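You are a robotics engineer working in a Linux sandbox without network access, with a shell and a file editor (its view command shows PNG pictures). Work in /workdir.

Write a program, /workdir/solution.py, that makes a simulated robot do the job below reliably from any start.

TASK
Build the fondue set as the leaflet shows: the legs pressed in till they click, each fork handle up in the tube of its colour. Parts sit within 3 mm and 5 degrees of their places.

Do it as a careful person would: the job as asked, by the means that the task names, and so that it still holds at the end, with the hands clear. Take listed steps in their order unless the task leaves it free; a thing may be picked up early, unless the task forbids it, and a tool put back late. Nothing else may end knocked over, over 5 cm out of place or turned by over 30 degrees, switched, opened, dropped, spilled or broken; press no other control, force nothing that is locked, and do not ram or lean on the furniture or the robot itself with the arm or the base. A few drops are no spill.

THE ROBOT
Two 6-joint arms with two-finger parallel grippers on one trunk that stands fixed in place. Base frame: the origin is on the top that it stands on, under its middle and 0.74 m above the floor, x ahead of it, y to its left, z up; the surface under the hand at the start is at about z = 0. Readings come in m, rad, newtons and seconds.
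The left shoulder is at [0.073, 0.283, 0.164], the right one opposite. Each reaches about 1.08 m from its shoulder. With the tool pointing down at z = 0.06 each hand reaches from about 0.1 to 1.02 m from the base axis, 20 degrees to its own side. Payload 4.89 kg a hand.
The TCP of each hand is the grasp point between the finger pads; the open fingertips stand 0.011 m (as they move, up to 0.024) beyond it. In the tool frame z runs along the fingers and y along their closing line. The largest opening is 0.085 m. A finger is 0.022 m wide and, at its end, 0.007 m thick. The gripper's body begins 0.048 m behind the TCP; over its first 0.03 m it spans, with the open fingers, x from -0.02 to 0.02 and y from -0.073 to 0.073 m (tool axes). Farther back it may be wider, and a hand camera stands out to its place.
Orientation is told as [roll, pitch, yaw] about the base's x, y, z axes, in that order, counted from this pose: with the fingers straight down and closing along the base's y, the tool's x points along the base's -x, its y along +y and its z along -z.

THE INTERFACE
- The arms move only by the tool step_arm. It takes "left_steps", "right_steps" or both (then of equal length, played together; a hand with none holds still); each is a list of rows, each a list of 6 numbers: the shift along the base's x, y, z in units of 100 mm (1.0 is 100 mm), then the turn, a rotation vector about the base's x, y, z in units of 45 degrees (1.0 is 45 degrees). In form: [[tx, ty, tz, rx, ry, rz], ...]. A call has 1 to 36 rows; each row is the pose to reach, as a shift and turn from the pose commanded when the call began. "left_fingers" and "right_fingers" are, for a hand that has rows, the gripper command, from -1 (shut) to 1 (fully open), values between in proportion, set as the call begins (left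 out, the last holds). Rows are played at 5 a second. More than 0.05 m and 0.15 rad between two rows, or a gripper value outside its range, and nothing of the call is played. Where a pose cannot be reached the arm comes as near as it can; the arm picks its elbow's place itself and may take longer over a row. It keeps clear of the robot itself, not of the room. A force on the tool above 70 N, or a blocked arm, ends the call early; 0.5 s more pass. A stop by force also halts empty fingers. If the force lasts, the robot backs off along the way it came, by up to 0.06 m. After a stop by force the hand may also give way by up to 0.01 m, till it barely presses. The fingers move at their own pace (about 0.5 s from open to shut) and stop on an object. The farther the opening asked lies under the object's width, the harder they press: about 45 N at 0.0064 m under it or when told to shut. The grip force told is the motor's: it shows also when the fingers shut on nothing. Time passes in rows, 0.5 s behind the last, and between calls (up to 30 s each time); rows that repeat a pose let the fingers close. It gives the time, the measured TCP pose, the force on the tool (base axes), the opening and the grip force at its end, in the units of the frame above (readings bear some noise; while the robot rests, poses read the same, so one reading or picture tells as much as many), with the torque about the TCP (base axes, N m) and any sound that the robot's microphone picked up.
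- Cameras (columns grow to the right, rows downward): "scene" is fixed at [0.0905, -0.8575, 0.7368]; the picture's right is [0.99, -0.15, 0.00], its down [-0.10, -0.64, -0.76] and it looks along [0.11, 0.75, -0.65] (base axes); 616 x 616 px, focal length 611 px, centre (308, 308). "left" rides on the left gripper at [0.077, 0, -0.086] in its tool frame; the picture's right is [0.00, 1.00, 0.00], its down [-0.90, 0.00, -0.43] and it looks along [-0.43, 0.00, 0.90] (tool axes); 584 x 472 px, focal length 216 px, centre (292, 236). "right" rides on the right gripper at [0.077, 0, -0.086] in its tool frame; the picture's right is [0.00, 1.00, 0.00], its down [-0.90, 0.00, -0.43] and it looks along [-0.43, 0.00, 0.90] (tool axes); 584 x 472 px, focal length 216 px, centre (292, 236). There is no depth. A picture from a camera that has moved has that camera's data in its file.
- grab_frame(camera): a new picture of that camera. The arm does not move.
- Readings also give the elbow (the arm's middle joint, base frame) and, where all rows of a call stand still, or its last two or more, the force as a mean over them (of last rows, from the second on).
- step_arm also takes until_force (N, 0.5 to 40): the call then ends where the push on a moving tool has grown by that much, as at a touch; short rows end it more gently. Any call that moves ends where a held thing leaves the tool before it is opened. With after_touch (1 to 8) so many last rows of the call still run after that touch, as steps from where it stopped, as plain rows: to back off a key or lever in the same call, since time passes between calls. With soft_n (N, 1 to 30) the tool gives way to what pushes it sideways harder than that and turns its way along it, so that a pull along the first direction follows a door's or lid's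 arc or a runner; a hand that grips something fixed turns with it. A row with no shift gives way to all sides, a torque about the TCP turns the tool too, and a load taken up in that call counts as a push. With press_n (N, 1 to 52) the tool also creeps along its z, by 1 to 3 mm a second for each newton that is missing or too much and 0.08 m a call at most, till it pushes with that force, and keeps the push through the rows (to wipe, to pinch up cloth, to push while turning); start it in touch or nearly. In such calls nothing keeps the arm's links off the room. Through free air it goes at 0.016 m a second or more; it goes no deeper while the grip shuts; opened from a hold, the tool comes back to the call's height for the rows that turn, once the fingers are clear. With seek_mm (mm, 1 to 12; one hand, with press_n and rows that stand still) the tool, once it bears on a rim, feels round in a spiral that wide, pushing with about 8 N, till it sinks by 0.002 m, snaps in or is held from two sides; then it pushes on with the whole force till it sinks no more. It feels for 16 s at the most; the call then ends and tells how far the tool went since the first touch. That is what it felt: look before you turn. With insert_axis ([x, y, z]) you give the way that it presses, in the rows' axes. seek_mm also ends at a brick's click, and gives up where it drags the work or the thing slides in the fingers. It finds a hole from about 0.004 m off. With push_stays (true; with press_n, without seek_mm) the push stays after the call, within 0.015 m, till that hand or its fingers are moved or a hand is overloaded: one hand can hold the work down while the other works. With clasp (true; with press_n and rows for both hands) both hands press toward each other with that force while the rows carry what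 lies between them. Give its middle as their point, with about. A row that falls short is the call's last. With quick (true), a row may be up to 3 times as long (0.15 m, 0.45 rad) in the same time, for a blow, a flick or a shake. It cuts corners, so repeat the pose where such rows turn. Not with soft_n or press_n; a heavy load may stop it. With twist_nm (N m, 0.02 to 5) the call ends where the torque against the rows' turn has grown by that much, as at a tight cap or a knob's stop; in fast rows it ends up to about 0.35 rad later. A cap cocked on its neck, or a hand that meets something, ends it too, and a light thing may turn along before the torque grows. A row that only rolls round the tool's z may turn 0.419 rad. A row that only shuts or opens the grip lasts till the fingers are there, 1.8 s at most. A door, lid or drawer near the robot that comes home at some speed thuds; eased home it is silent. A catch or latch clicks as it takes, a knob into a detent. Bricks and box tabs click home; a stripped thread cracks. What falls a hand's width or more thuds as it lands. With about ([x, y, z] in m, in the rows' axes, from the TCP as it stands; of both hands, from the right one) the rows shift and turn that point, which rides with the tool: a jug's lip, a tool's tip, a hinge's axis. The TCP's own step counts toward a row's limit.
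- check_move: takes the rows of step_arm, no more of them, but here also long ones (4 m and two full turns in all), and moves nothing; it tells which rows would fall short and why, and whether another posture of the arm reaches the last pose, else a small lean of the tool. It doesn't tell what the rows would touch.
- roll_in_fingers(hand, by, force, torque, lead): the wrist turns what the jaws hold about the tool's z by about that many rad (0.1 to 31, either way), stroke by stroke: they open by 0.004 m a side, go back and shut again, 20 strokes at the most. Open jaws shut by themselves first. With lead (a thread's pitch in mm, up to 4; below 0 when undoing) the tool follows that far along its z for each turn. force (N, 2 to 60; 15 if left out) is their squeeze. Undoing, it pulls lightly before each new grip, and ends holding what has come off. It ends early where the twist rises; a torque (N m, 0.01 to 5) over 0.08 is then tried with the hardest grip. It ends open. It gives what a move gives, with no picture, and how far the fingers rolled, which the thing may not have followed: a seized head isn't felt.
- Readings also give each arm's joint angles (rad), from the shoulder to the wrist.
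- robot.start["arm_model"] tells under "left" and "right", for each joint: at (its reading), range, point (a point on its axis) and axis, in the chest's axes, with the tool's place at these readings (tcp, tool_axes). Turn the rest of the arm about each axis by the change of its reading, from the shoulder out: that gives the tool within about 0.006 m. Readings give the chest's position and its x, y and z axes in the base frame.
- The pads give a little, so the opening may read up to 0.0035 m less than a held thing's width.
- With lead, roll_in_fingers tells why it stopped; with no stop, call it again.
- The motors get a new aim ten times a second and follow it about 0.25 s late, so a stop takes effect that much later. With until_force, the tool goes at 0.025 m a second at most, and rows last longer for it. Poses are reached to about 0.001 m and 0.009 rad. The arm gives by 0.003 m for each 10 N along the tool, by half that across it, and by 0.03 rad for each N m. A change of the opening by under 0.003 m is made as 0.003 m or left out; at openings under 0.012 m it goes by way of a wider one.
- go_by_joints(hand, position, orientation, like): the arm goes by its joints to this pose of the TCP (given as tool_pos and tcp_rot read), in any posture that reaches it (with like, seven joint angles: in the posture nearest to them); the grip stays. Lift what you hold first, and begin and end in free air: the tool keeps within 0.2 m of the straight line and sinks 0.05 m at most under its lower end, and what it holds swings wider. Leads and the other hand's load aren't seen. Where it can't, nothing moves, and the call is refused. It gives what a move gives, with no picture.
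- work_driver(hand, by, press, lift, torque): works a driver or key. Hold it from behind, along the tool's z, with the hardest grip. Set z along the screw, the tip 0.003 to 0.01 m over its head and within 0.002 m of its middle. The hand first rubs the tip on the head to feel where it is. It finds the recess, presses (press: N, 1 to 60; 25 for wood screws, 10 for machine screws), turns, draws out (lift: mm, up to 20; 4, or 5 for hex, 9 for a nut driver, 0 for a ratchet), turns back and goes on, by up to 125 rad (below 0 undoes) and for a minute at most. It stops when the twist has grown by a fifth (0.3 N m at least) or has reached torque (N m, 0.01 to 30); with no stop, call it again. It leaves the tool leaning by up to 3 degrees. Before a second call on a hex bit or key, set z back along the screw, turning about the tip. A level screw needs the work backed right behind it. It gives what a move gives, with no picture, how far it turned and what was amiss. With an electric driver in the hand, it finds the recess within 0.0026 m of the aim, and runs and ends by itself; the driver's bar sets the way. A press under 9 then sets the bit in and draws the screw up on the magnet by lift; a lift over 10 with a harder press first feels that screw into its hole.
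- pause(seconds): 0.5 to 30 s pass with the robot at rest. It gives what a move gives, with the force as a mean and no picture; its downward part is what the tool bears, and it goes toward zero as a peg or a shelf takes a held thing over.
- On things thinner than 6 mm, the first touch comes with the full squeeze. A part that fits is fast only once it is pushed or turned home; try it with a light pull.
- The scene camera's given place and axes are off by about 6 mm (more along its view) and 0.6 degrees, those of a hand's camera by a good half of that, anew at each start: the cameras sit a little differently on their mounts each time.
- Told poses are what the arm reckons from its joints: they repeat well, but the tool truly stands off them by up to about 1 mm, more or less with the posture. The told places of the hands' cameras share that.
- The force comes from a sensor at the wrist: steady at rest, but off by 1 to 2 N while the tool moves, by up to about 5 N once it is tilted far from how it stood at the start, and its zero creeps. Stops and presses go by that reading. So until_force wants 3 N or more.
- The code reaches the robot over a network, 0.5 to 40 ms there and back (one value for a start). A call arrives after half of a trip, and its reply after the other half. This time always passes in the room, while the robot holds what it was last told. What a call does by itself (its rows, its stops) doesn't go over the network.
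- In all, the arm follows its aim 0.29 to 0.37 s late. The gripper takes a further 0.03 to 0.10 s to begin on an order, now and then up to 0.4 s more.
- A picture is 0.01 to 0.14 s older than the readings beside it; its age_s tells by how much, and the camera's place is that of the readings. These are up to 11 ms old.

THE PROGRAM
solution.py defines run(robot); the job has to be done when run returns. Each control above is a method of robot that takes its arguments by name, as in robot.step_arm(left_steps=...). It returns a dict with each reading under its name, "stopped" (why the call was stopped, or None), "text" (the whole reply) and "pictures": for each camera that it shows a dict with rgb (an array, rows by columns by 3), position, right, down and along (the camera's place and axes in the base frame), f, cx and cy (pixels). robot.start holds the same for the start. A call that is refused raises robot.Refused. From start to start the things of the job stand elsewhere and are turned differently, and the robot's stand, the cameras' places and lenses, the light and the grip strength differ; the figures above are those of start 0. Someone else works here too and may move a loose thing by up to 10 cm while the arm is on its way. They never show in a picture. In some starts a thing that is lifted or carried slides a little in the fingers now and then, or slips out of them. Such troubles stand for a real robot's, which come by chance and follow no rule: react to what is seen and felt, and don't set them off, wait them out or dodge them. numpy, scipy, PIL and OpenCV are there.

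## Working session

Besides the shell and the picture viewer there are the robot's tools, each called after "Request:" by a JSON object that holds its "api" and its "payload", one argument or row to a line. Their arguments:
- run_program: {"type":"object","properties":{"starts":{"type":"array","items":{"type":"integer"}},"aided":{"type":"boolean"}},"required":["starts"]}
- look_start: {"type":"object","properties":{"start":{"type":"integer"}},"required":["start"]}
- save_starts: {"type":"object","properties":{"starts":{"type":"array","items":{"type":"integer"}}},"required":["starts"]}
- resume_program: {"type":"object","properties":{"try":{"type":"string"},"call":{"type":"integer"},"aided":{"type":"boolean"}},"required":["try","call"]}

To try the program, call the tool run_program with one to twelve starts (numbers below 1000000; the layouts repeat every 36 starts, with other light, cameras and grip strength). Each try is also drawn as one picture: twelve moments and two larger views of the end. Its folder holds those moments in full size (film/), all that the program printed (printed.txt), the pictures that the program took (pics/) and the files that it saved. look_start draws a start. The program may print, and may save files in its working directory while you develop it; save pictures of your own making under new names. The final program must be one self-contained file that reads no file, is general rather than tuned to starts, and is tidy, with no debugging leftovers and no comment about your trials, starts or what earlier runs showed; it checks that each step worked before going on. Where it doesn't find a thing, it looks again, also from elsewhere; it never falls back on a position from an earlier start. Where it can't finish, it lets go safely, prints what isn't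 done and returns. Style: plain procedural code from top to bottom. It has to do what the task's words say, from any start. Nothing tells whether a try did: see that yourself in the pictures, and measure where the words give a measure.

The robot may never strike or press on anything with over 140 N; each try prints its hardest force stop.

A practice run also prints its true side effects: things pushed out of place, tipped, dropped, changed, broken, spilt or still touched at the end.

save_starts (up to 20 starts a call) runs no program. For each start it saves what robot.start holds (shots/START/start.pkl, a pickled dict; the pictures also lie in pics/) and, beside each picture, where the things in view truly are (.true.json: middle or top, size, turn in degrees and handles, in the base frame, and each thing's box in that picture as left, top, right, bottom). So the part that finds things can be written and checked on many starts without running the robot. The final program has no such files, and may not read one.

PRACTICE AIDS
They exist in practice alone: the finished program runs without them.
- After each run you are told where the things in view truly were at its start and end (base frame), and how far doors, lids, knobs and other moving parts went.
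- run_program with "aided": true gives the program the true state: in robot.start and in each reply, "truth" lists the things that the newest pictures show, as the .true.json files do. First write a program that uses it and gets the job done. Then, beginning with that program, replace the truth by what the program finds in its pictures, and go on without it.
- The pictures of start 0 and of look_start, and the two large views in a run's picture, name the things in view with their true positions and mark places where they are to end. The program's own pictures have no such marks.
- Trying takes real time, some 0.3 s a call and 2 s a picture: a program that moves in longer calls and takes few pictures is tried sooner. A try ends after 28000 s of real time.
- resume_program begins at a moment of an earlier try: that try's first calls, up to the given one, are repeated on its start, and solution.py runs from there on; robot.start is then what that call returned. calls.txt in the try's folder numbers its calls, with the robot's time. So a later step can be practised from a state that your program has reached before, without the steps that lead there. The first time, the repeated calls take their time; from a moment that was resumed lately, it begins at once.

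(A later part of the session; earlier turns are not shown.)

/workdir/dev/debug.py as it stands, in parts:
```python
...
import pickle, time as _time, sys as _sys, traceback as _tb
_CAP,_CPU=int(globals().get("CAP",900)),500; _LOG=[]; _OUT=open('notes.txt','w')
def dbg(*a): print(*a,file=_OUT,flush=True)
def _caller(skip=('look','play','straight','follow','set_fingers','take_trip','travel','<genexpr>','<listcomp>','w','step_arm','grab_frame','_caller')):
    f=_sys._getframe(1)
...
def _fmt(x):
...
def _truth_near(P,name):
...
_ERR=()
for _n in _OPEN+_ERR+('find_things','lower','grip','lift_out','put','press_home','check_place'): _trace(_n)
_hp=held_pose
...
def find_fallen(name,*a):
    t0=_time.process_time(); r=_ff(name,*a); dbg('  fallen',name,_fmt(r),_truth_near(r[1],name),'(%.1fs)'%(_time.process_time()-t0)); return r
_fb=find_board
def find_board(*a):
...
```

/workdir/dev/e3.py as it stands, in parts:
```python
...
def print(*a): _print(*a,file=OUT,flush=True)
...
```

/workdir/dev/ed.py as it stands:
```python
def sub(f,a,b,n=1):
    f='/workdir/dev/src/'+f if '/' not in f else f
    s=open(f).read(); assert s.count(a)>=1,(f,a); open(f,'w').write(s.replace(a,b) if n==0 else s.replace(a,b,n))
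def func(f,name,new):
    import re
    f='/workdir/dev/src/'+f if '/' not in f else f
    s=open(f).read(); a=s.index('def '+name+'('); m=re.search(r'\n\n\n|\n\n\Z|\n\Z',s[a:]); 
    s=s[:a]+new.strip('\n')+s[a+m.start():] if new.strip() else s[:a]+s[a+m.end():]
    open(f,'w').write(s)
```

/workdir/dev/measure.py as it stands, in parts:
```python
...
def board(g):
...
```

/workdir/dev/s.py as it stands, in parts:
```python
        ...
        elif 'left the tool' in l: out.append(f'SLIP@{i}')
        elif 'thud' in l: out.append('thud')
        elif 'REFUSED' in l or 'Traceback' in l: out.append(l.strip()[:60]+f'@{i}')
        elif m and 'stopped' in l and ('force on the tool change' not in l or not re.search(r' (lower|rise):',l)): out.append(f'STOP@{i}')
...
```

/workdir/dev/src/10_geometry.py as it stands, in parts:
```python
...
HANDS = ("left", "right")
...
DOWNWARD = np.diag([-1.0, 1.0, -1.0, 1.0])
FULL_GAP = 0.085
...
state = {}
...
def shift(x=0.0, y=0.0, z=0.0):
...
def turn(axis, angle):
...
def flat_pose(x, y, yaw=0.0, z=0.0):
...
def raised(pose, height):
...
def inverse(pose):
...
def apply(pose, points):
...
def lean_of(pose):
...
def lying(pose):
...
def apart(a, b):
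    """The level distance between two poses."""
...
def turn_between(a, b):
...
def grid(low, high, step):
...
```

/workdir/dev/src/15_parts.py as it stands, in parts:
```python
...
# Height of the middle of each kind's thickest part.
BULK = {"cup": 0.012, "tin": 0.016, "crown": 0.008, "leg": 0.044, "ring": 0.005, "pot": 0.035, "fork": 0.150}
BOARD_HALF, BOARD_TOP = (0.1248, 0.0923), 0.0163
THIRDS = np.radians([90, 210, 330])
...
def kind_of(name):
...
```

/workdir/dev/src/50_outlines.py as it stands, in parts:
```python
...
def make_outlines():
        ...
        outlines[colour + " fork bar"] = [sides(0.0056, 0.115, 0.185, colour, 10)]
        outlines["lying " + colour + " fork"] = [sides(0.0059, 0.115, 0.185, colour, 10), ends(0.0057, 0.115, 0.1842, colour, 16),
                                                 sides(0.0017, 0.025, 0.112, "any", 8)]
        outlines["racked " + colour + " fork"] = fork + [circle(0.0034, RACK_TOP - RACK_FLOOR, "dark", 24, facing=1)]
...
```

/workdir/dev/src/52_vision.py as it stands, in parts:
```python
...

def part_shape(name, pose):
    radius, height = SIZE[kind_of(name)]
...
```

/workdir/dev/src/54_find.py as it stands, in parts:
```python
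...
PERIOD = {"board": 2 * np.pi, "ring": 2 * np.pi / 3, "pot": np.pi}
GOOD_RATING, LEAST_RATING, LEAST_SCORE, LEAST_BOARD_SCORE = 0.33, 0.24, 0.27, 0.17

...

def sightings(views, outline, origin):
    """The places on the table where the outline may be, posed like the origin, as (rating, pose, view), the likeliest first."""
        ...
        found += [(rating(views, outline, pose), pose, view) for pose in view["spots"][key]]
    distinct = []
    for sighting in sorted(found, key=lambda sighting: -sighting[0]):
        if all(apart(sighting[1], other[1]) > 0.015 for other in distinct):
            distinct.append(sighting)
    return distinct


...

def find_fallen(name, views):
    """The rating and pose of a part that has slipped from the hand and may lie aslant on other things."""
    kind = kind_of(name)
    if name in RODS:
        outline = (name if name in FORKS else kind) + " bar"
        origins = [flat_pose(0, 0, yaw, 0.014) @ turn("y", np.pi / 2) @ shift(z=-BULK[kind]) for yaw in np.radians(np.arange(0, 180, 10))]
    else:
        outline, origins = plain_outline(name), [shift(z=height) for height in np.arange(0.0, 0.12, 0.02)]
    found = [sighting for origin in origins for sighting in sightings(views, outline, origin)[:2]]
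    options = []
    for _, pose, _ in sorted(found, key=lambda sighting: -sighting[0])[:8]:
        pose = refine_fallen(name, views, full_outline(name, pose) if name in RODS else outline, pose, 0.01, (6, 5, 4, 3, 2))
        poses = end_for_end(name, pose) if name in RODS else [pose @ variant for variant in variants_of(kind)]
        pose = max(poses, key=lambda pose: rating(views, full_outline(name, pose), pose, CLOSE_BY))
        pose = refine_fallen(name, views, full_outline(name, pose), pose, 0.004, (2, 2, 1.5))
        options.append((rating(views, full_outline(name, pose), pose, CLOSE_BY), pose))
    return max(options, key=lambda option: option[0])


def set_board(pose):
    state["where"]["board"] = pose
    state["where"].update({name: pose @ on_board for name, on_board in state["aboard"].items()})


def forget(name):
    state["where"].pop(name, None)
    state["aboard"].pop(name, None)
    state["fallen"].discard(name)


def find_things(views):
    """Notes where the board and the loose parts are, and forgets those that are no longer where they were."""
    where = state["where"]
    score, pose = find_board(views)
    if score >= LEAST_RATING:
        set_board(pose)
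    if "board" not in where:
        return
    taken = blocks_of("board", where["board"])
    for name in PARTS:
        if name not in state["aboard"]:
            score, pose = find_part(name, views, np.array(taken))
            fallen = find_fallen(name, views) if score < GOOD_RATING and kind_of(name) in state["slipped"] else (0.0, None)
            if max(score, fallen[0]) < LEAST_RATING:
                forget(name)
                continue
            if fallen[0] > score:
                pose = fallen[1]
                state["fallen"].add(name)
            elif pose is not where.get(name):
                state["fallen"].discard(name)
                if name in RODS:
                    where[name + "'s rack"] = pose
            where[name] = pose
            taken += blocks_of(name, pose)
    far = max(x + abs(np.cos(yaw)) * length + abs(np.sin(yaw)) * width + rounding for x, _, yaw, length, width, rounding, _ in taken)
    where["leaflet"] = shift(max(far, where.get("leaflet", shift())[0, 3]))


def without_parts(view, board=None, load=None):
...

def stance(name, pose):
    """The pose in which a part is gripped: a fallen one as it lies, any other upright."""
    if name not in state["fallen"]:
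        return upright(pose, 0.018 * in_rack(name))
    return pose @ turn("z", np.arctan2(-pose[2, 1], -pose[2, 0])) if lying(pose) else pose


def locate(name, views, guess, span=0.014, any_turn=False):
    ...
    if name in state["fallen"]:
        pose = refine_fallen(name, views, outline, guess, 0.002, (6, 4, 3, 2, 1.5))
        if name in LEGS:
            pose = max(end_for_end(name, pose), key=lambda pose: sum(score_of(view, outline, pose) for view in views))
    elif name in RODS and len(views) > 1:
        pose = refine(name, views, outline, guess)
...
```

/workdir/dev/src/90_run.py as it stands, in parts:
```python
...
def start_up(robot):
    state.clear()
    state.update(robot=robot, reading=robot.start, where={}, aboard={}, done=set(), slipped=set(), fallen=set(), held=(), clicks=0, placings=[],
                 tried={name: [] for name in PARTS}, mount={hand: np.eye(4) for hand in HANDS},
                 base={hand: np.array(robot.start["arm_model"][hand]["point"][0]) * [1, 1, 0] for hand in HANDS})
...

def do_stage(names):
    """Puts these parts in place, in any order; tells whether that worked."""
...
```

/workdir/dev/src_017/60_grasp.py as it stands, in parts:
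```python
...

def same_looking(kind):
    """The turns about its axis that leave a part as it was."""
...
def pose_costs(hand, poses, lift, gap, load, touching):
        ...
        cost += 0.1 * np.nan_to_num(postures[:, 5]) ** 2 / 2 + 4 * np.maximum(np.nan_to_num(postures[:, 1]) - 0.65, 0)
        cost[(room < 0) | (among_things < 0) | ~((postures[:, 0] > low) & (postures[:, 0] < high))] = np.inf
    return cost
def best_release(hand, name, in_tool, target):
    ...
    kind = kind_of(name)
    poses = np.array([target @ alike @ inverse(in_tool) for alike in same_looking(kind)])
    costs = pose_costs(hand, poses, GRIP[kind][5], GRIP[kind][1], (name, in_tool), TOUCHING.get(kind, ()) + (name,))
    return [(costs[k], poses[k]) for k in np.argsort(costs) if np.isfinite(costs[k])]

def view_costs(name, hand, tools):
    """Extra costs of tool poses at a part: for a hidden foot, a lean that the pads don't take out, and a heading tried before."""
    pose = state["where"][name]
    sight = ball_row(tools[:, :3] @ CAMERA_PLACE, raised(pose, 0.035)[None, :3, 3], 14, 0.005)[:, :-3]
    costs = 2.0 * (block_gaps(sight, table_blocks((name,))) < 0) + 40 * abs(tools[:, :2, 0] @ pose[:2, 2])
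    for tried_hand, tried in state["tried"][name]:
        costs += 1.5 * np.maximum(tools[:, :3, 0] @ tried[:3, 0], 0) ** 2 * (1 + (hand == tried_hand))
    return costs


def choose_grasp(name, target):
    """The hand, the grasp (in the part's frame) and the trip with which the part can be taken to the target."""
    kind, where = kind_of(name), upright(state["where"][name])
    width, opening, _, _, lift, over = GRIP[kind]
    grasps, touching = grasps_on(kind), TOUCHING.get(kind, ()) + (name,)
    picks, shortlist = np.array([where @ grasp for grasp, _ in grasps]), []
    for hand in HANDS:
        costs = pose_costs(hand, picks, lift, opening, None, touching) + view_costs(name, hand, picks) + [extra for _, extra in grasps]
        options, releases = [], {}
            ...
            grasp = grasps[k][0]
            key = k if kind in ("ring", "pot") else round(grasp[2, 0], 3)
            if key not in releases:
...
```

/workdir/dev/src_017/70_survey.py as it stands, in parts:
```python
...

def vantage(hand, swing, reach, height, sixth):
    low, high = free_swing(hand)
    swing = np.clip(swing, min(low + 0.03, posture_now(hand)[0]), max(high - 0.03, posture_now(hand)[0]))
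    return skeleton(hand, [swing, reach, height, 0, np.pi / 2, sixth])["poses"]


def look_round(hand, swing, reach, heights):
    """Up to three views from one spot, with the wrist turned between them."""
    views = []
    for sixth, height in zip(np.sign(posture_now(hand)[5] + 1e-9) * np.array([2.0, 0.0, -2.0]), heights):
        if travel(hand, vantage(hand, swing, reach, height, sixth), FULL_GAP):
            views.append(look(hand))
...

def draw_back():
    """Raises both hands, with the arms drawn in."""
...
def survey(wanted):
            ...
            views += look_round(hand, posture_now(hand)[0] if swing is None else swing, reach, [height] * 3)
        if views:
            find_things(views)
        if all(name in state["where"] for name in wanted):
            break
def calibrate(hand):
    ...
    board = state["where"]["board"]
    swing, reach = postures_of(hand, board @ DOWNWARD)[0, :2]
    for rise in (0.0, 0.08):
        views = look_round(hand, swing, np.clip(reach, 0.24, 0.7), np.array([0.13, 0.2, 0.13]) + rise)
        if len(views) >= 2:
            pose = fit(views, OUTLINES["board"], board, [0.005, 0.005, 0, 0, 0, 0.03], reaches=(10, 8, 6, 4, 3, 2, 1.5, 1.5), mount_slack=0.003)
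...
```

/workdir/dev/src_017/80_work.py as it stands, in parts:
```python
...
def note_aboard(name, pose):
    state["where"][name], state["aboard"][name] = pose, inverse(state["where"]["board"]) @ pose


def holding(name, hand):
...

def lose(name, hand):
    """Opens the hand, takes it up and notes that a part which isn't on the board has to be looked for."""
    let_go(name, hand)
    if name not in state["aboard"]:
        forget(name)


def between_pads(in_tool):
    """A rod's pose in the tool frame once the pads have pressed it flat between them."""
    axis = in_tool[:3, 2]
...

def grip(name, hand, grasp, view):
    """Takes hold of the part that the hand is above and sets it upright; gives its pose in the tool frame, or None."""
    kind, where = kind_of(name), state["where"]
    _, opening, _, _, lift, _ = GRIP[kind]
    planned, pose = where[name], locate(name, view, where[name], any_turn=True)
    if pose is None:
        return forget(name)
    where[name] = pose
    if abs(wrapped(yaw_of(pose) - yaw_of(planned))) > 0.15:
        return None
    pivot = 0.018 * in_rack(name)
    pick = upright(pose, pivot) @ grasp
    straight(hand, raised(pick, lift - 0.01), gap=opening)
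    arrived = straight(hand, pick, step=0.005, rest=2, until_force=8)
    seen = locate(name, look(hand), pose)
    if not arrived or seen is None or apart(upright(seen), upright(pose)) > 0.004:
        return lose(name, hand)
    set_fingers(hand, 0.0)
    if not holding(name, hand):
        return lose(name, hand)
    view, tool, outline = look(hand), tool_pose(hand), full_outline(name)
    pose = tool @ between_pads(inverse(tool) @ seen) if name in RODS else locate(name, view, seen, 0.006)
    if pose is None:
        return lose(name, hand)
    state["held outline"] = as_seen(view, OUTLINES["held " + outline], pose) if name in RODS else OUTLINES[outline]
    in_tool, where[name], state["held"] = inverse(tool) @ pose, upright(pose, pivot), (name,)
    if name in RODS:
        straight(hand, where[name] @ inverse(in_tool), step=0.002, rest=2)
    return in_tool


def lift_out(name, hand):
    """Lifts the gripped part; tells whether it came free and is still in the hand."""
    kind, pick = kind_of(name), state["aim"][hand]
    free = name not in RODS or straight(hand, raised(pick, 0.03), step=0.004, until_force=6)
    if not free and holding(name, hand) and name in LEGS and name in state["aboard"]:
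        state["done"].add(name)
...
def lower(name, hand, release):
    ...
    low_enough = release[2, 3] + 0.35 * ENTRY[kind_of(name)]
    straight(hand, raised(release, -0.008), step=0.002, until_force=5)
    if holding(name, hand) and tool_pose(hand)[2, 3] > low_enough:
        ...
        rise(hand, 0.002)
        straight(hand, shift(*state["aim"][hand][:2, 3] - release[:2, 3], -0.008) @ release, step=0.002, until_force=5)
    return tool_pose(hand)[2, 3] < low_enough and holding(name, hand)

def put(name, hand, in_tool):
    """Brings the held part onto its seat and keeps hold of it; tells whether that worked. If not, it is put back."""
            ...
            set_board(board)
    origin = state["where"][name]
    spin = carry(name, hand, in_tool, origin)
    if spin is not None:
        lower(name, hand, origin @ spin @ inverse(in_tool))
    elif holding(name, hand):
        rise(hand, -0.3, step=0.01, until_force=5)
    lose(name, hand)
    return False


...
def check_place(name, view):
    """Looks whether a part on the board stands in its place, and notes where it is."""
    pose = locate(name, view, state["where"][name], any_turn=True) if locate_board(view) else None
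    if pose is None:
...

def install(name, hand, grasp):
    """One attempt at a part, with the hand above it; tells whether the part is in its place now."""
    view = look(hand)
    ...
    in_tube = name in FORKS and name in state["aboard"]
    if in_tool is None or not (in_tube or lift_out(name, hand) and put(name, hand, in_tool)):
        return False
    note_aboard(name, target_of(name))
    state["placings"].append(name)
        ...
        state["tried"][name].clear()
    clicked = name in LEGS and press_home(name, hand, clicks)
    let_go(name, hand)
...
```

View /tmp/f.jpg

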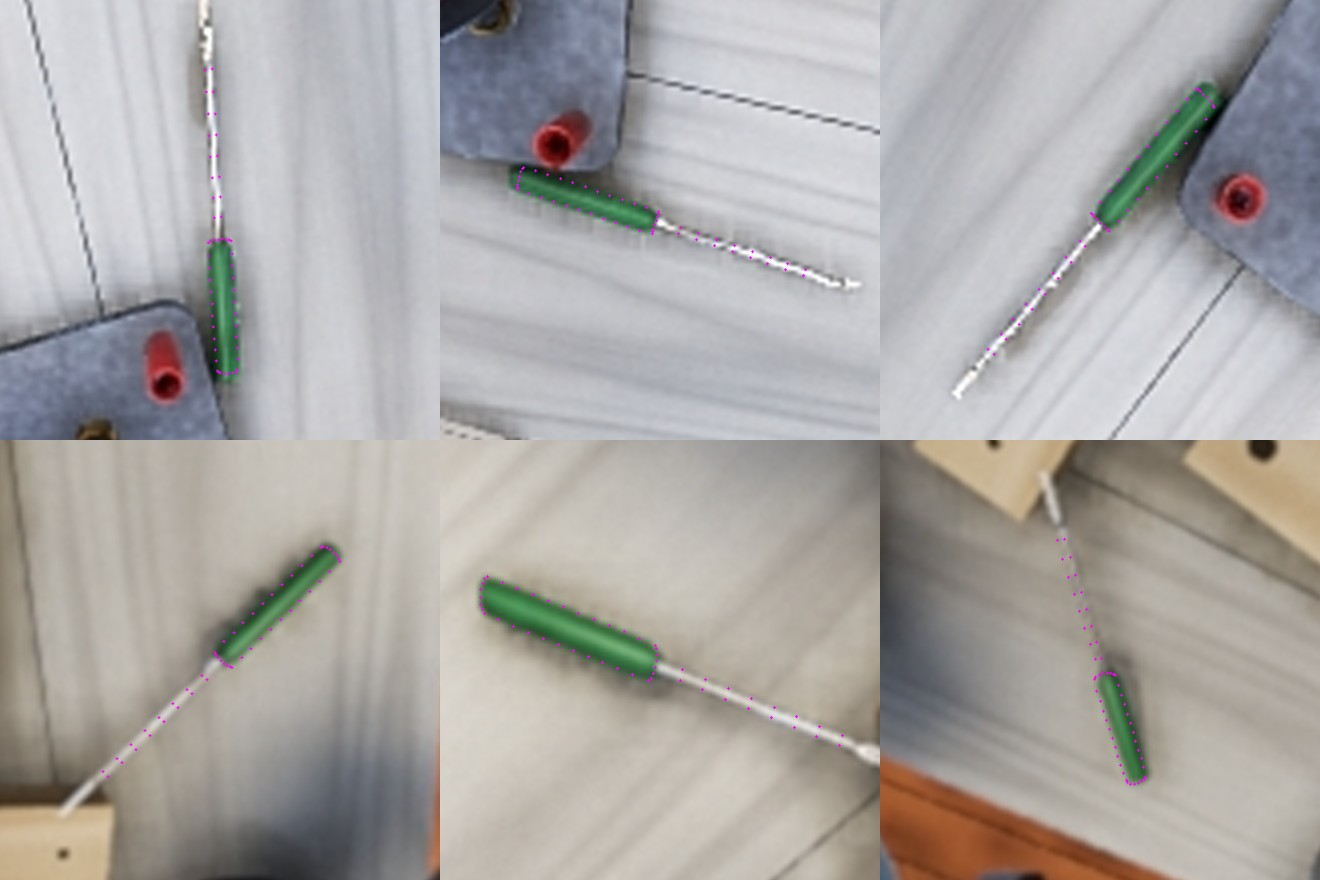

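```bash
cd /workdir; cat > /tmp/a.py <<'E'
exec(open('/workdir/dev/ed.py').read())
sub('50_outlines.py','[sides(0.0059, 0.115, 0.185, colour, 10), ends(0.0057, 0.115, 0.1842, colour, 16),','[sides(0.0059, 0.117, 0.185, colour, 10), ends(0.005, 0.112, 0.1845, colour, 16),')
sub('50_outlines.py','sides(0.0017, 0.025, 0.112, "any", 8)','sides(0.0017, 0.015, 0.11, "any", 8)')
sub('15_parts.py','"fork": 0.150}\nBOARD','"fork": 0.148}\nBOARD')
func('54_find.py','find_things','''
def find_things(views):
    """Notes where the board and the loose parts are, and forgets those that are no longer where they were."""
    where, doubtful = state["where"], []
    score, pose = find_board(views)
    if score >= LEAST_RATING:
        set_board(pose)
    if "board" not in where:
        return
    taken = blocks_of("board", where["board"])
    for name in (name for name in PARTS if name not in state["aboard"]):
        score, pose = find_part(name, views, np.array(taken))
        if score < GOOD_RATING and kind_of(name) in state["slipped"]:
            doubtful.append(name)
        if score < LEAST_RATING or pose is not where.get(name):
            forget(name)
        if score >= LEAST_RATING:
            if name in RODS and name not in where:
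                where[name + "'s rack"] = pose
            where[name] = pose
            taken += blocks_of(name, pose)
    for name in doubtful:
        score, pose = find_fallen(name, views)
        if score >= FALLEN_RATING:
            where[name] = pose
            state["fallen"].add(name)
    far = max(x + abs(np.cos(yaw)) * length + abs(np.sin(yaw)) * width + rounding for x, _, yaw, length, width, rounding, _ in taken)
    where["leaflet"] = shift(max(far, where.get("leaflet", shift())[0, 3]))
''')
sub('54_find.py','''            taken += blocks_of(name, pose)
    for name in doubtful''','''            taken += blocks_of(name, pose) if name not in state["fallen"] else []
    for name in doubtful''')
sub('54_find.py','GOOD_RATING, LEAST_RATING, LEAST_SCORE, LEAST_BOARD_SCORE = 0.33, 0.24, 0.27, 0.17','GOOD_RATING, LEAST_RATING, FALLEN_RATING = 0.33, 0.24, 0.36\nLEAST_SCORE, LEAST_BOARD_SCORE = 0.27, 0.17')
func('54_find.py','find_fallen','''
def find_fallen(name, views):
    """The rating and pose of a part that has slipped from the hand and may lie aslant on other things."""
    kind, where = kind_of(name), state["where"]
    if name in RODS:
        outline = (name if name in FORKS else kind) + " bar"
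        origins = [flat_pose(0, 0, yaw, 0.014) @ turn("y", np.pi / 2) @ shift(z=-BULK[kind]) for yaw in np.radians(np.arange(0, 180, 10))]
        shapes = [part_shape(rod, where[rod]) for rod in RODS if rod in where and rod != name]
        shapes += [drum(where["board"] @ shift(*spot), [(TUBE_RADIUS, BOARD_TOP), (TUBE_RADIUS, TUBE_TOP)]) for spot in TUBES.values()]
        views = [masked(view, shapes) for view in views]
    else:
        outline, origins = plain_outline(name), [shift(z=height) for height in np.arange(0.0, 0.12, 0.02)]

    def doubt(pose):
        """Places far from the slip count less, and so do those where a close look has found nothing."""
        misses = sum(apart(pose, missed) < 0.03 for missed in state["missed"][name])
        return 0.4 * max(apart(pose, state["slipped"][kind]) - 0.3, 0) + 0.1 * misses

    found = [(score - doubt(pose), pose) for origin in origins for score, pose, _ in sightings(views, outline, origin)[:3]]
    options = []
    for _, pose in sorted(found, key=lambda sighting: -sighting[0])[:12]:
        pose = refine_fallen(name, views, full_outline(name, pose) if name in RODS else outline, pose, 0.01, (6, 5, 4, 3, 2))
        poses = end_for_end(name, pose) if name in RODS else [pose @ variant for variant in variants_of(kind)]
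        pose = max(poses, key=lambda pose: rating(views, full_outline(name, pose), pose, CLOSE_BY))
        pose = refine_fallen(name, views, full_outline(name, pose), pose, 0.004, (2, 2, 1.5))
        options.append((rating(views, full_outline(name, pose), pose, CLOSE_BY) - doubt(pose), pose))
    return max(options, key=lambda option: option[0])
''')
func('52_vision.py','part_shape','''
def drum(pose, levels):
    """The corners of a round shape with these (radius, height) levels."""
    return apply(pose, np.concatenate([circle(radius + 0.0008, z, "any", 24)[:, :3] for radius, z in levels]))


def part_shape(name, pose):
    radius, height = SIZE[kind_of(name)]
    return drum(pose, ([(0.003, 0.0), (radius, 0.115)] if name in FORKS else [(radius, 0.0)]) + [(radius, height)])
''')
sub('90_run.py','slipped=set(), fallen=set()','slipped={}, fallen=set()')
sub('90_run.py','tried={name: [] for name in PARTS}, ','tried={name: [] for name in PARTS}, missed={name: [] for name in PARTS},\n                 ')
# ---- grasps
sub('60_grasp.py','''def same_looking(kind):''','''def side_grasps(kind):
    """Slanting grasps on a lying rod, with the lowest corners of the pads just under its axis, each with a cost."""
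    corner = shift(0.011, 0, -fingertip_reach(GRIP[kind][0]))
    return [(shift(0.005, 0, along) @ turn("y", -angle) @ DOWNWARD @ corner, 3 * abs(angle - 0.8) + 20 * abs(along - BULK[kind] - 0.01))
            for along in BULK[kind] + np.arange(-0.025 if kind == "fork" else -0.005, 0.036, 0.01) for angle in np.radians(np.arange(30, 71, 8))]


def same_looking(kind):''')
sub('60_grasp.py','''        cost[(room < 0)''','''        cost += 10 * np.maximum(0.2 - np.nan_to_num(postures[:, 1]), 0)
        cost[(room < 0)''')
func('60_grasp.py','view_costs','''
def view_costs(name, hand, tools):
    """Extra costs of tool poses at a part: for a hidden foot, a lean that the pads don't take out, and a grasp tried before."""
    pose, costs = state["where"][name], np.zeros(len(tools))
    if name not in state["fallen"]:
        sight = ball_row(tools[:, :3] @ CAMERA_PLACE, raised(pose, 0.035)[None, :3, 3], 14, 0.005)[:, :-3]
        costs += 2.0 * (block_gaps(sight, table_blocks((name,))) < 0) + 40 * abs(tools[:, :2, 0] @ pose[:2, 2])
    for tried_hand, tried in state["tried"][name]:
        near = np.exp(-np.linalg.norm(tools[:, :2, 3] - tried[:2, 3], axis=1) / 0.015) if lying(pose) else 1.0
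        costs += 1.5 * near * np.maximum(tools[:, :3, 0] @ tried[:3, 0], 0) ** 2 * (1 + (hand == tried_hand))
    return costs


def opening_for(name):
    """The fingers' opening on the way in; beside a lying rod there may be little room."""
    return 0.022 if lying(state["where"][name]) else GRIP[kind_of(name)][1]
''')
sub('60_grasp.py','''    kind, where = kind_of(name), upright(state["where"][name])
    width, opening, _, _, lift, over = GRIP[kind]
    grasps, touching = grasps_on(kind), TOUCHING.get(kind, ()) + (name,)''','''    kind, where = kind_of(name), stance(name, state["where"][name])
    width, _, _, _, lift, over = GRIP[kind]
    grasps, touching = side_grasps(kind) if lying(where) else grasps_on(kind), TOUCHING.get(kind, ()) + (name,)''')
sub('60_grasp.py','pose_costs(hand, picks, lift, opening, None, touching) + view_costs(name, hand, picks) + [extra for _, extra in grasps]','pose_costs(hand, picks, lift, opening_for(name), None, touching) + view_costs(name, hand, picks)\n        costs += [extra for _, extra in grasps]')
sub('60_grasp.py','key = k if kind in ("ring", "pot") else','key = k if kind in ("ring", "pot") or lying(where) else')
# ---- work
func('80_work.py','lose','''
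def lose(name, hand):
    """Opens the hand, takes it up and notes that a part which isn't on the board has to be looked for."""
    if state["held"]:
        state["slipped"][kind_of(name)] = state["aim"][hand]
    let_go(name, hand)
    if name not in state["aboard"]:
        forget(name)
''')
func('80_work.py','grip','''
def grip(name, hand, grasp, view):
    """Takes hold of the part that the hand is above and sets it upright; gives its pose in the tool frame, or None."""
    kind, where = kind_of(name), state["where"]
    planned, pose = stance(name, where[name]), locate(name, [view], where[name], any_turn=True)
    if pose is None:
        state["missed"][name].append(where[name])
        return forget(name)
    where[name] = pose
    if np.linalg.norm(turn_between(stance(name, pose), planned)) > 0.15:
        return None
    pick = stance(name, pose) @ grasp
    straight(hand, raised(pick, GRIP[kind][4] - 0.01), gap=opening_for(name))
    arrived = straight(hand, pick, step=0.005, rest=2, until_force=8)
    if not arrived and name in state["fallen"] and tool_pose(hand)[2, 3] < pick[2, 3] + 0.003:
        arrived = rise(hand, 0.001, rest=2)
    seen = locate(name, [view, look(hand)], pose)
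    if seen is None or np.linalg.norm((stance(name, seen) @ grasp - pick)[:2, 3]) > 0.005:
        return lose(name, hand)
    where[name] = seen
    if not arrived:
        return let_go(name, hand)
    set_fingers(hand, 0.0)
    if not holding(name, hand):
        return lose(name, hand)
    view, tool, outline = look(hand), tool_pose(hand), full_outline(name, seen)
    pose = tool @ between_pads(inverse(tool) @ seen) if name in RODS else locate(name, [view], seen, 0.006)
    if pose is None:
        return lose(name, hand)
    state["held outline"] = as_seen(view, OUTLINES[outline if lying(pose) else "held " + outline], pose) if name in RODS else OUTLINES[outline]
    in_tool, state["held"] = inverse(tool) @ pose, (name,)
    where[name] = pose if name in state["fallen"] else stance(name, pose)
    if name in RODS:
        straight(hand, where[name] @ inverse(in_tool), step=0.002, rest=2)
    return in_tool
''')
sub('80_work.py','locate(name, view, state["where"][name], any_turn=True)','locate(name, [view], state["where"][name], any_turn=True)')
sub('80_work.py','''    state["where"][name], state["aboard"][name] = pose, inverse(state["where"]["board"]) @ pose
''','''    state["where"][name], state["aboard"][name] = pose, inverse(state["where"]["board"]) @ pose
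    state["fallen"].discard(name)
''')
sub('80_work.py','straight(hand, raised(release, -0.008), step=0.002, until_force=5)','straight(hand, raised(release, -0.016), step=0.002, until_force=5)')
sub('80_work.py','release[:2, 3], -0.008) @ release','release[:2, 3], -0.016) @ release')
sub('80_work.py','clicked = name in LEGS and press_home(name, hand, clicks)','''# The fingers can't press a leg from a steep slant; it is gripped anew for that.
    clicked = name in LEGS and (state["clicks"] > clicks or -state["aim"][hand][2, 2] > 0.78) and press_home(name, hand, clicks)''')
func('90_run.py','do_stage','''
def attempt(names):
    """Makes one attempt at the first of these parts that is in sight and in reach; tells whether there was one."""
    for name in names:
        choice = choose_grasp(name, target_of(name)) if name in state["where"] else None
        if choice:
            hand, grasp, trip = choice
            if not take_trip(hand, trip, FULL_GAP):
                state["tried"][name].append((hand, stance(name, state["where"][name]) @ grasp))
                draw_back()
            elif install(name, hand, grasp):
                state["done"].add(name)
            return True
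    return False


def do_stage(names):
    """Puts these parts in place, in any order; tells whether that worked."""
    idle = 0
    for _ in range(6 + sum(FORK_PLACINGS + 4 if name in FORKS else 6 for name in names)):
        if not still_to_do(names) or idle > 2:
            break
        if idle or state["lost"]:
            survey(names)
        idle = 0 if attempt(still_to_do(names)) else idle + 1
    return not still_to_do(names)
''')
sub('90_run.py','held=(), clicks=0','lost=False, held=(), clicks=0')
sub('80_work.py','''        forget(name)


def between_pads''','''        forget(name)
        state["lost"] = True


def between_pads''')
sub('80_work.py','''        state["missed"][name].append(where[name])
''','''        state["missed"][name].append(where[name])
        state["lost"] = True
''')
sub('70_survey.py','''    views = []
    draw_back()
    for swing''','''    views, state["lost"] = [], False
    draw_back()
    for swing''')
E
python3 /tmp/a.py; cat > /tmp/a.py <<'E'
exec(open('/workdir/dev/vt.py').read())
for run,idx in (('017_start38',range(64,70)),('017_start37',range(117,123))):
    L=load('/workdir/runs/'+run); e=L[idx[0]]; state.update({k:e[k] for k in('mount','where','aboard')}); state.update(fallen=set(),slipped={'fork':e['tool'],'leg':e['tool']},missed={n:[] for n in PARTS},tried={n:[] for n in PARTS},held=(),aim={h:skeleton(h,L[idx[-1]]['q'][h])['poses'][0] for h in HANDS})
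    V=[view_of(L[i]) for i in idx]; t0=time.time()
    find_things(V); P=state['where']['green fork']; print(state['fallen'],apply(P,[0,0,.0925])*1000,np.degrees(lean_of(P)),time.time()-t0,[(t['centre'],t['tilt']) for i in idx for t in L[i]['truth'] if 'green' in t['name']][:1])
    for n in ('red fork','yellow fork','first leg'): t0=time.time(); s,P=find_fallen(n,V); print('  false',n,s,apply(P,[0,0,BULK[kind_of(n)]])*1000,np.degrees(lean_of(P)),time.time()-t0)
    t0=time.time(); c=choose_grasp('green fork',state['where']['board']@shift(*TUBES['green'],.016)); print(c and (c[0],c[1]),time.time()-t0)
    S=stance('green fork',state['where']['green fork']); print(S)
    for h in HANDS: print(pose_costs(h,np.array([S@g for g,_ in side_grasps('fork')]),.07,.022,None,('green fork',)).reshape(-1,6))
E
OPENBLAS_NUM_THREADS=1 python3 /tmp/a.py
```

```text
{'green fork'} [423.03 339.91   2.6 ] 85.62821152523934 8.66663670539856 [([0.423, 0.339, 0.007], 90)]
  false red fork 0.32601560075457414 [539.35 750.15  14.01] 99.7452365358447 7.908743143081665
  false yellow fork 0.35545530219202465 [521.54 732.99  12.34] 80.06838511782145 8.24158763885498
  false first leg 0.4440107609389977 [346.89 579.65  20.08] 81.23112806271344 8.479976654052734
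('left', array([[-0.34,  0.  ,  0.94, -0.02],
       [ 0.  ,  1.  ,  0.  ,  0.  ],
       [-0.94,  0.  , -0.34,  0.12],
       [ 0.  ,  0.  ,  0.  ,  1.  ]])) 0.22938871383666992
[[-0.01  0.99 -0.1   0.43]
 [-0.08 -0.1  -0.99  0.43]
 [-1.    0.    0.08 -0.  ]
 [ 0.    0.    0.    1.  ]]
[[inf inf inf inf inf 0.9]
 [inf inf inf inf inf inf]
 [inf inf inf inf inf inf]
 [inf inf inf inf inf inf]
 [inf inf inf inf inf inf]
 [inf inf inf inf inf inf]
 [inf inf inf inf inf inf]]
[[ inf  inf  inf  inf  inf 2.09]
 [ inf  inf  inf  inf  inf  inf]
 [ inf  inf  inf  inf  inf  inf]
 [ inf  inf  inf  inf  inf  inf]
 [ inf  inf  inf  inf  inf  inf]
 [ inf  inf  inf  inf  inf  inf]
 [ inf  inf  inf  inf  inf  inf]]
{'green fork'} [ 75.83 217.61  24.48] 100.90571719479279 13.65081262588501 [([0.073, 0.216, 0.021], 99)]
  false red fork 0.41331568993315576 [-66.84 331.33   3.67] 88.98744796402885 7.843201160430908
  false yellow fork 0.4334675110425801 [   3.04 -214.85   25.29] 80.28564260116109 7.252140045166016
  false first leg 0.5076294238936365 [ 37.78 191.82  16.5 ] 77.85769756028651 9.303775310516357
None 1.106727123260498
[[ 0.16  0.54 -0.83  0.15]
 [ 0.1  -0.84 -0.53  0.27]
 [-0.98  0.   -0.19  0.04]
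 [ 0.    0.    0.    1.  ]]
[[ inf 1.28 1.18 0.8  0.16 0.1 ]
 [ inf 1.09 1.01 0.68 0.08 0.09]
 [ inf 1.22 0.89 0.57 0.09 0.11]
 [ inf  inf 0.84 0.55 0.2  0.22]
 [ inf  inf 0.8  0.54 0.31 0.33]
 [ inf  inf 1.21 0.52 0.42 0.44]
 [ inf  inf 2.09 0.52 0.53 0.55]]
[[inf inf inf inf inf inf]
 [inf inf inf inf inf inf]
 [inf inf inf inf inf inf]
 [inf inf inf inf inf inf]
 [inf inf inf inf inf inf]
 [inf inf inf inf inf inf]
 [inf inf inf inf inf inf]]
```

```bash
cd /workdir; cat > /tmp/a.py <<'E'
exec(open('/workdir/dev/ed.py').read())
func('54_find.py','find_things','''
def push_back_leaflet(blocks):
    """The leaflet stands behind everything that has been seen on the table."""
    far = max(x + abs(np.cos(yaw)) * length + abs(np.sin(yaw)) * width + rounding for x, _, yaw, length, width, rounding, _ in blocks)
    state["where"]["leaflet"] = shift(max(far, state["where"].get("leaflet", shift())[0, 3]))


def find_things(views):
    """Notes where the board and the loose parts are, and forgets those that are gone; gives those that aren't seen well."""
    where, doubtful = state["where"], []
    score, pose = find_board(views)
    if score >= LEAST_RATING:
        set_board(pose)
    if "board" not in where:
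        return doubtful
    taken = blocks_of("board", where["board"])
    for name in (name for name in PARTS if name not in state["aboard"]):
        score, pose = find_part(name, views, np.array(taken))
        if score < GOOD_RATING:
            doubtful.append(name)
        if score < LEAST_RATING or pose is not where.get(name):
            forget(name)
        if score >= LEAST_RATING and name not in state["fallen"]:
            if name in RODS and name not in where:
                where[name + "'s rack"] = pose
            where[name] = pose
            taken += blocks_of(name, pose)
    push_back_leaflet(taken)
    return doubtful
''')
sub('54_find.py','''    """The rating and pose of a part that has slipped from the hand and may lie aslant on other things."""''','''    """Where a part that has slipped from the hand may lie, even aslant on other things, as (rating, pose), the likeliest first."""''')
sub('54_find.py','''        pose = refine_fallen(name, views, full_outline(name, pose) if name in RODS else outline, pose, 0.01, (6, 5, 4, 3, 2))
        poses = end_for_end(name, pose) if name in RODS else [pose @ variant for variant in variants_of(kind)]
        pose = max(poses, key=lambda pose: rating(views, full_outline(name, pose), pose, CLOSE_BY))
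        pose = refine_fallen(name, views, full_outline(name, pose), pose, 0.004, (2, 2, 1.5))
        options.append((rating(views, full_outline(name, pose), pose, CLOSE_BY) - doubt(pose), pose))
    return max(options, key=lambda option: option[0])
''','''        score, pose = settle_fallen(name, views, pose)
        options.append((score - doubt(pose), pose))
    return sorted(options, key=lambda option: -option[0])
''')
func('54_find.py','end_for_end','''
def settle_fallen(name, views, pose):
    """The rating and pose of a fallen part that is roughly at this pose, whichever way round it lies."""
    kind, bulk = kind_of(name), shift(z=BULK[kind_of(name)])
    outline = full_outline(name, pose)
    pose = refine_fallen(name, views, outline if name in RODS else plain_outline(name), pose, 0.01, (8, 6, 5, 4, 3, 2))
    variants = [np.eye(4), bulk @ turn("x", np.pi) @ inverse(bulk)] if name in RODS else variants_of(kind)
    pose = max((pose @ variant for variant in variants), key=lambda pose: rating(views, outline, pose, CLOSE_BY))
    pose = refine_fallen(name, views, outline, pose, 0.004, (2, 2, 1.5))
    return rating(views, outline, pose, CLOSE_BY), pose
''')
sub('54_find.py','''        pose = refine_fallen(name, views, outline, guess, 0.002, (6, 4, 3, 2, 1.5))
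        if name in LEGS:
            pose = max(end_for_end(name, pose), key=lambda pose: sum(score_of(view, outline, pose) for view in views))
''','''        pose = refine_fallen(name, views, outline, guess, 0.0005)
''')
sub('54_find.py','FALLEN_RATING = 0.33, 0.24, 0.36','FALLEN_RATING = 0.33, 0.24, 0.4')
# ---- survey
func('70_survey.py','vantage','''
def vantage(hand, swing, reach, height, sixth):
    """A tool pose to look from, raised as far as the things under it ask."""
    (low, high), now = free_swing(hand), posture_now(hand)[0]
    swing = np.clip(swing, min(low + 0.03, now), max(high - 0.03, now))
    postures = np.array([[swing, reach, height + rise, 0, np.pi / 2, sixth] for rise in np.arange(0, 0.25, 0.03)])
    return skeleton(hand, postures[np.argmax(clearance(hand, postures, FULL_GAP)[1] > 0.025)])["poses"]
''')
sub('70_survey.py','''def draw_back():''','''def look_closely(hand, spot, rise=0.0):
    """Views of a spot on the table from close by."""
    swing, reach = postures_of(hand, shift(*spot[:2]) @ DOWNWARD)[0, :2]
    return look_round(hand, swing, np.clip(reach, 0.24, 0.7), np.array([0.13, 0.2, 0.13]) + rise) if np.isfinite(swing) else []


def trace_fallen(name, views):
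    """Looks closely at the places where a part that has slipped may lie, and notes it where it is found."""
    for score, guess in find_fallen(name, views)[:3]:
        if score < LEAST_RATING:
            return
        spot = apply(guess, [0, 0, BULK[kind_of(name)]])
        for hand in sorted(HANDS, key=lambda hand: abs(np.linalg.norm(spot - state["base"][hand]) - 0.45)):
            close = look_closely(hand, spot)
            score, pose = settle_fallen(name, close, guess) if len(close) > 1 else (0.0, None)
            if score > FALLEN_RATING:
                state["where"][name] = pose
                state["fallen"].add(name)
                return push_back_leaflet(blocks_of(name, pose))
            if pose is not None:
                break
        state["missed"][name].append(guess)


def draw_back():''')
sub('70_survey.py','''        if views:
            find_things(views)
''','''        for name in find_things(views) if views else []:
            if name in wanted and kind_of(name) in state["slipped"]:
                trace_fallen(name, views)
''')
sub('70_survey.py','''    swing, reach = postures_of(hand, board @ DOWNWARD)[0, :2]
    for rise in (0.0, 0.08):
        views = look_round(hand, swing, np.clip(reach, 0.24, 0.7), np.array([0.13, 0.2, 0.13]) + rise)
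''','''    for rise in (0.0, 0.08):
        views = look_closely(hand, board[:3, 3], rise)
''')
# ---- grasps and relay
func('60_grasp.py','side_grasps','''
def side_grasps(kind, stays_lying):
    """Grasps on a lying rod, with the lowest corners of the pads just under its axis, each with a cost.

    To stand the rod up, the tool comes in on a slant from the rod's top end.
    """
    corner, grasps = shift(0.011, 0, -fingertip_reach(GRIP[kind][0])), []
    for along in BULK[kind] + np.arange(-0.025, 0.036, 0.01):
        for angle in np.radians([90, 75] if stays_lying else np.arange(30, 63, 8)):
            grasp = shift(0.005, 0, along) @ turn("y", -angle) @ DOWNWARD @ corner
            cost = 3 * abs(angle - (1.6 if stays_lying else 0.8)) + 20 * abs(along - BULK[kind] - 0.015)
            if stays_lying:
                grasps.append((grasp @ turn("z", np.pi), cost + 1))
            if stays_lying or along > 0.045:
                grasps.append((grasp, cost))
    return grasps
''')
sub('60_grasp.py','side_grasps(kind) if lying(where)','side_grasps(kind, lying(target)) if lying(where)')
sub('60_grasp.py','''    poses = np.array([target @ alike @ inverse(in_tool) for alike in same_looking(kind)])
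    costs = pose_costs(hand, poses, GRIP[kind][5], GRIP[kind][1],''','''    poses = np.array([target @ alike @ inverse(in_tool) for alike in same_looking(kind)[:1 if lying(target) else None]])
    costs = pose_costs(hand, poses, GRIP[kind][5], GRIP[kind][1],''')
s=open('/workdir/dev/src/60_grasp.py').read().rstrip('\n')+'''


def choose_stopover(name):
    """A clear spot on the table from which an awkwardly placed part can go on to its place, and the grasp to get it there."""
    kind, where = kind_of(name), state["where"]
    origin, (radius, height) = where[name], SIZE[kind]
    rest = shift(z=radius) @ turn("y", np.pi / 2) @ shift(z=-height / 2) if name in RODS else np.eye(4)
    spots = np.array([flat_pose(x, y, yaw) @ rest for x, y, _ in grid((0.16, -0.56), (0.48, 0.56), 0.08) for yaw in np.radians(np.arange(0, 360, 45))])
    rooms = block_gaps(balls_at(spots, balls_of(kind)), table_blocks((name,))[:-1])
    merits = np.minimum(rooms, 0.08) + 0.02 * np.random.default_rng(len(state["tried"][name])).random(len(spots))
    for k in [k for k in np.argsort(-merits) if rooms[k] > 0.03][:60]:
        choice = choose_grasp(name, spots[k])
        where[name] = spots[k]
        onward = choice and choose_grasp(name, target_of(name))
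        where[name] = origin
        if onward:
            return choice, spots[k]
    return None, None


'''
open('/workdir/dev/src/60_grasp.py','w').write(s)
func('54_find.py','stance','''
def stance(name, pose):
    """The pose in which a part is gripped: a fallen one as it lies, any other upright."""
    if lying(pose):
        return pose @ turn("z", np.arctan2(-pose[2, 1], -pose[2, 0]))
    return pose if name in state["fallen"] else upright(pose, 0.018 * in_rack(name))
''')
sub('80_work.py','''def put(name, hand, in_tool):''','''def set_down(name, hand, in_tool, spot):
    """Sets the held part down at this spot, or else where the hand is; it will have to be looked for."""
    spin = carry(name, hand, in_tool, spot)
    if spin is not None:
        lower(name, hand, spot @ spin @ inverse(in_tool))
    elif holding(name, hand):
        rise(hand, -0.4, step=0.01, until_force=5)
    lose(name, hand)


def put(name, hand, in_tool):''')
sub('80_work.py','''    origin = state["where"][name]
    spin = carry(name, hand, in_tool, origin)
    if spin is not None:
        lower(name, hand, origin @ spin @ inverse(in_tool))
    elif holding(name, hand):
        rise(hand, -0.3, step=0.01, until_force=5)
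    lose(name, hand)
    return False
''','''    set_down(name, hand, in_tool, stance(name, state["where"][name]))
    return False
''')
sub('80_work.py','''def install(name, hand, grasp):
    """One attempt at a part, with the hand above it; tells whether the part is in its place now."""''','''def install(name, hand, grasp, stopover):
    """One attempt at a part, with the hand above it; tells whether the part is in its place now."""''')
sub('80_work.py','''    if in_tool is None or not (in_tube or lift_out(name, hand) and put(name, hand, in_tool)):
        return False
''','''    if in_tool is None or not (in_tube or lift_out(name, hand)):
        return False
    if stopover is not None:
        set_down(name, hand, in_tool, stopover)
        return False
    if not (in_tube or put(name, hand, in_tool)):
        return False
''')
sub('90_run.py','''        choice = choose_grasp(name, target_of(name)) if name in state["where"] else None
        if choice:''','''        if name not in state["where"]:
            continue
        choice, stopover = choose_grasp(name, target_of(name)), None
        if not choice and name not in state["aboard"] and (name not in RODS or lying(state["where"][name])):
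            choice, stopover = choose_stopover(name)
        if choice:''')
sub('90_run.py','install(name, hand, grasp)','install(name, hand, grasp, stopover)')
sub('/workdir/dev/debug.py',"dbg('  fallen',name,_fmt(r),_truth_near(r[1],name),","dbg('  fallen',name,_fmt(r[:3]),_truth_near(r[0][1],name),")
sub('/workdir/dev/debug.py',"_fb=find_board",'''_sf=settle_fallen
def settle_fallen(name,*a):
    r=_sf(name,*a)
    if _sys._getframe(1).f_code.co_name=='trace_fallen': dbg('  inspected',name,_fmt(r),_truth_near(r[1],name))
    return r
_fb=find_board''')
sub('/workdir/dev/debug.py',"('find_things','lower'","('find_things','choose_stopover','lower'")
E
python3 /tmp/a.py; cat > /tmp/a.py <<'E'
exec(open('/workdir/dev/vt.py').read())
exec(open('/workdir/dev/src/80_work.py').read())
for run,idx in (('017_start38',range(64,70)),('017_start37',range(117,123))):
    L=load('/workdir/runs/'+run); e=L[idx[0]]; state.update({k:e[k] for k in('mount','where','aboard')}); state.update(fallen=set(),slipped={'fork':e['tool'],'leg':e['tool']},missed={n:[] for n in PARTS},tried={n:[] for n in PARTS},held=(),aim={h:skeleton(h,L[idx[-1]]['q'][h])['poses'][0] for h in HANDS})
    V=[view_of(L[i]) for i in idx]; t0=time.time(); n='green fork'
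    print(find_things(V)); F=find_fallen(n,V); print([(round(s,2),P[:3,3]) for s,P in F[:4]]); state['where'][n]=F[0][1]; state['fallen'].add(n)
    t0=time.time(); c=choose_grasp(n,target_of(n)); print(c and (c[0],c[1][:3,2:].T),time.time()-t0)
    t0=time.time(); c,s=choose_stopover(n); print(c and (c[0],c[1][:3,2:].T,s[:3,2:].T),time.time()-t0)
E
OPENBLAS_NUM_THREADS=1 python3 /tmp/a.py
```

```text
['green fork']
[(np.float64(0.59), array([ 0.43,  0.43, -0.  ])), (np.float64(0.59), array([ 0.43,  0.43, -0.  ])), (np.float64(0.59), array([ 0.43,  0.43, -0.  ])), (np.float64(0.59), array([ 0.43,  0.43, -0.  ]))]
None 0.02416229248046875
('right', array([[ 0.97,  0.  , -0.26],
       [-0.02,  0.  ,  0.13]]), array([[ 0.  ,  1.  ,  0.  ],
       [ 0.4 , -0.65,  0.01]])) 0.6317708492279053
['green fork']
[(np.float64(0.66), array([0.15, 0.27, 0.04])), (np.float64(0.66), array([0.15, 0.27, 0.04])), (np.float64(0.66), array([0.15, 0.27, 0.04])), (np.float64(0.65), array([0.15, 0.27, 0.04]))]
None 1.004837989807129
('left', array([[ 1.  ,  0.  , -0.  ],
       [-0.02,  0.  ,  0.15]]), array([[ 0.71,  0.71,  0.  ],
       [ 0.25, -0.47,  0.01]])) 1.144465446472168
```

```bash
cd /workdir; cat > /tmp/a.py <<'E'
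exec(open('/workdir/dev/ed.py').read())
sub('54_find.py','''    return sorted(options, key=lambda option: -option[0])
''','''    return distinct(options)
''')
sub('54_find.py','''    distinct = []
    for sighting in sorted(found, key=lambda sighting: -sighting[0]):
        if all(apart(sighting[1], other[1]) > 0.015 for other in distinct):
            distinct.append(sighting)
    return distinct
''','''    return distinct(found)
''')
sub('54_find.py','''def sightings(''','''def distinct(found):
    """The finds, each a rating and a pose, with the best first and none of them twice."""
    kept = []
    for find in sorted(found, key=lambda find: -find[0]):
        if all(apart(find[1], other[1]) > 0.015 for other in kept):
            kept.append(find)
    return kept


def sightings(''')
sub('60_grasp.py','''    merits = np.minimum(rooms, 0.08) + 0.02 *''','''    merits = np.minimum(rooms, 0.08) - 0.04 * np.linalg.norm(spots[:, :3, 3] - origin[:3, 3], axis=1)
    merits += 0.02 *''')
sub('80_work.py','''        if not holding(name, hand):
            break
        rise(hand, max(''','''        if not holding(name, hand):
            if in_place:
                note_aboard(name, target_of(name))
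            break
        rise(hand, max(''')
E
python3 /tmp/a.py; cat dev/build.sh
cat > dev/drop.py <<'E'
# ---- development probe: drops parts on purpose, once each
CAP=2500
_rng=np.random.default_rng(SEED); _plan={}; _play=play
import sys as _s
def play(hand,poses,gap=None,**o):
    name=state['held'][0] if state['held'] else None
    if name and kind_of(name) in DROP_KINDS:
        if not _plan: _rng.random(int(abs(state['robot'].start['right_tool_pos'][0]*1e4))%97)
        if name not in _plan: _plan[name]=['lift' if _rng.random()<.35 else 'carry',_rng.random()]
        f=_s._getframe(1); names=[]
        while f: names.append(f.f_code.co_name); f=f.f_back
        phase='carry' if 'carry' in names else 'lift' if 'lift_out' in names and 'until_force' not in o else None
        if phase==_plan[name][0] and abs(gap_of(hand)-GRIP[kind_of(name)][0])<.004:
            if phase=='carry' and len(poses)>10 and _rng.random()<.35: _plan[name][0]='carry'; return _play(hand,poses,gap,**o)
            _plan[name][0]='done'; k=max(1,int(_plan[name][1]*len(poses)))
            _play(hand,poses[:k]); _play(hand,(poses[k:]+[poses[-1]]*2)[:2],min(GRIP[kind_of(name)][0]+.016,.085)); dbg('DROPPED',name,phase,_fmt(state['aim'][hand]))
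            rise_=raised(state['aim'][hand],.03); _play(hand,[state['aim'][hand]]*3); _play(hand,[rise_]*4,0.0)
            return False
    return _play(hand,poses,gap,**o)
E
cat > dev/e12.py <<'E'
SEED=1; DROP_KINDS=('leg','fork'); FORK_PLACINGS=1; STAGES=(LEGS,('ring',),('pot',),FORKS)
def build():
    survey(PARTS)
    for hand in HANDS: calibrate(hand)
    for names in STAGES: do_stage(names)
E
cat dev/drop.py >> dev/e12.py; sed -i 's/^_CAP,_CPU=int(globals().get("CAP",900)),500/_CAP=int(globals().get("CAP",900)); _CPU=_CAP*.6/' dev/debug.py; sed -i "s/def _caller(skip=('look','play',/def _caller(skip=('look','play','_play',/" dev/debug.py; sh dev/build.sh dev/e12.py; python3 -m pyflakes solution.py | head; python3 -c "import ast;ast.parse(open('solution.py').read())"; python3 - <<'E'
s=open('/workdir/dev/s.py').read()
s=s.replace("        elif 'thud' in l: out.append('thud')\n","        elif l.startswith('DROPPED'): out.append('DROP'+l.split('<')[0].split()[-1][0]+f'@{i}')\n        elif l.startswith('  inspected'): out.append('i'+l.split('[')[1][:4])\n        elif l.startswith('  choose_stopover'): out.append('nostop' if 'None' in l[-22:] and '<' not in l else 'stopover')\n        elif 'thud' in l: out.append('thud')\n")
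s=s.replace("r'>>> install \\[(.*) (left|right) <.* l([\\d.]+)>'","r'>>> install \\[(.*?) (left|right) <.*? l([\\d.]+)>'")
open('/workdir/dev/s.py','w').write(s)
E
grep -n "install" dev/s.py | head -3
```

```text
#!/bin/sh
cd /workdir
if [ -z "$1" ]; then cat dev/src/*.py > solution.py
elif [ "$1" = debug ]; then cat dev/src/*.py dev/debug.py > solution.py
else cat dev/src/*.py "$1" dev/debug.py > solution.py; fi
python3 -m py_compile solution.py && wc -l solution.py
1706 solution.py
9:        if l.startswith('>>> install'):
10:            m=re.match(r'>>> install \[(.*?) (left|right) <.*? l([\d.]+)>',l); tl=round(180-float(m[3])); at=i; name=m[1]; checked=False
16:        elif l.startswith('<<< install') and 'True' not in l: out.append('t' if checked and 'fork' in name else f'FAIL@{at}')
python3.13: No module named pyflakes
```

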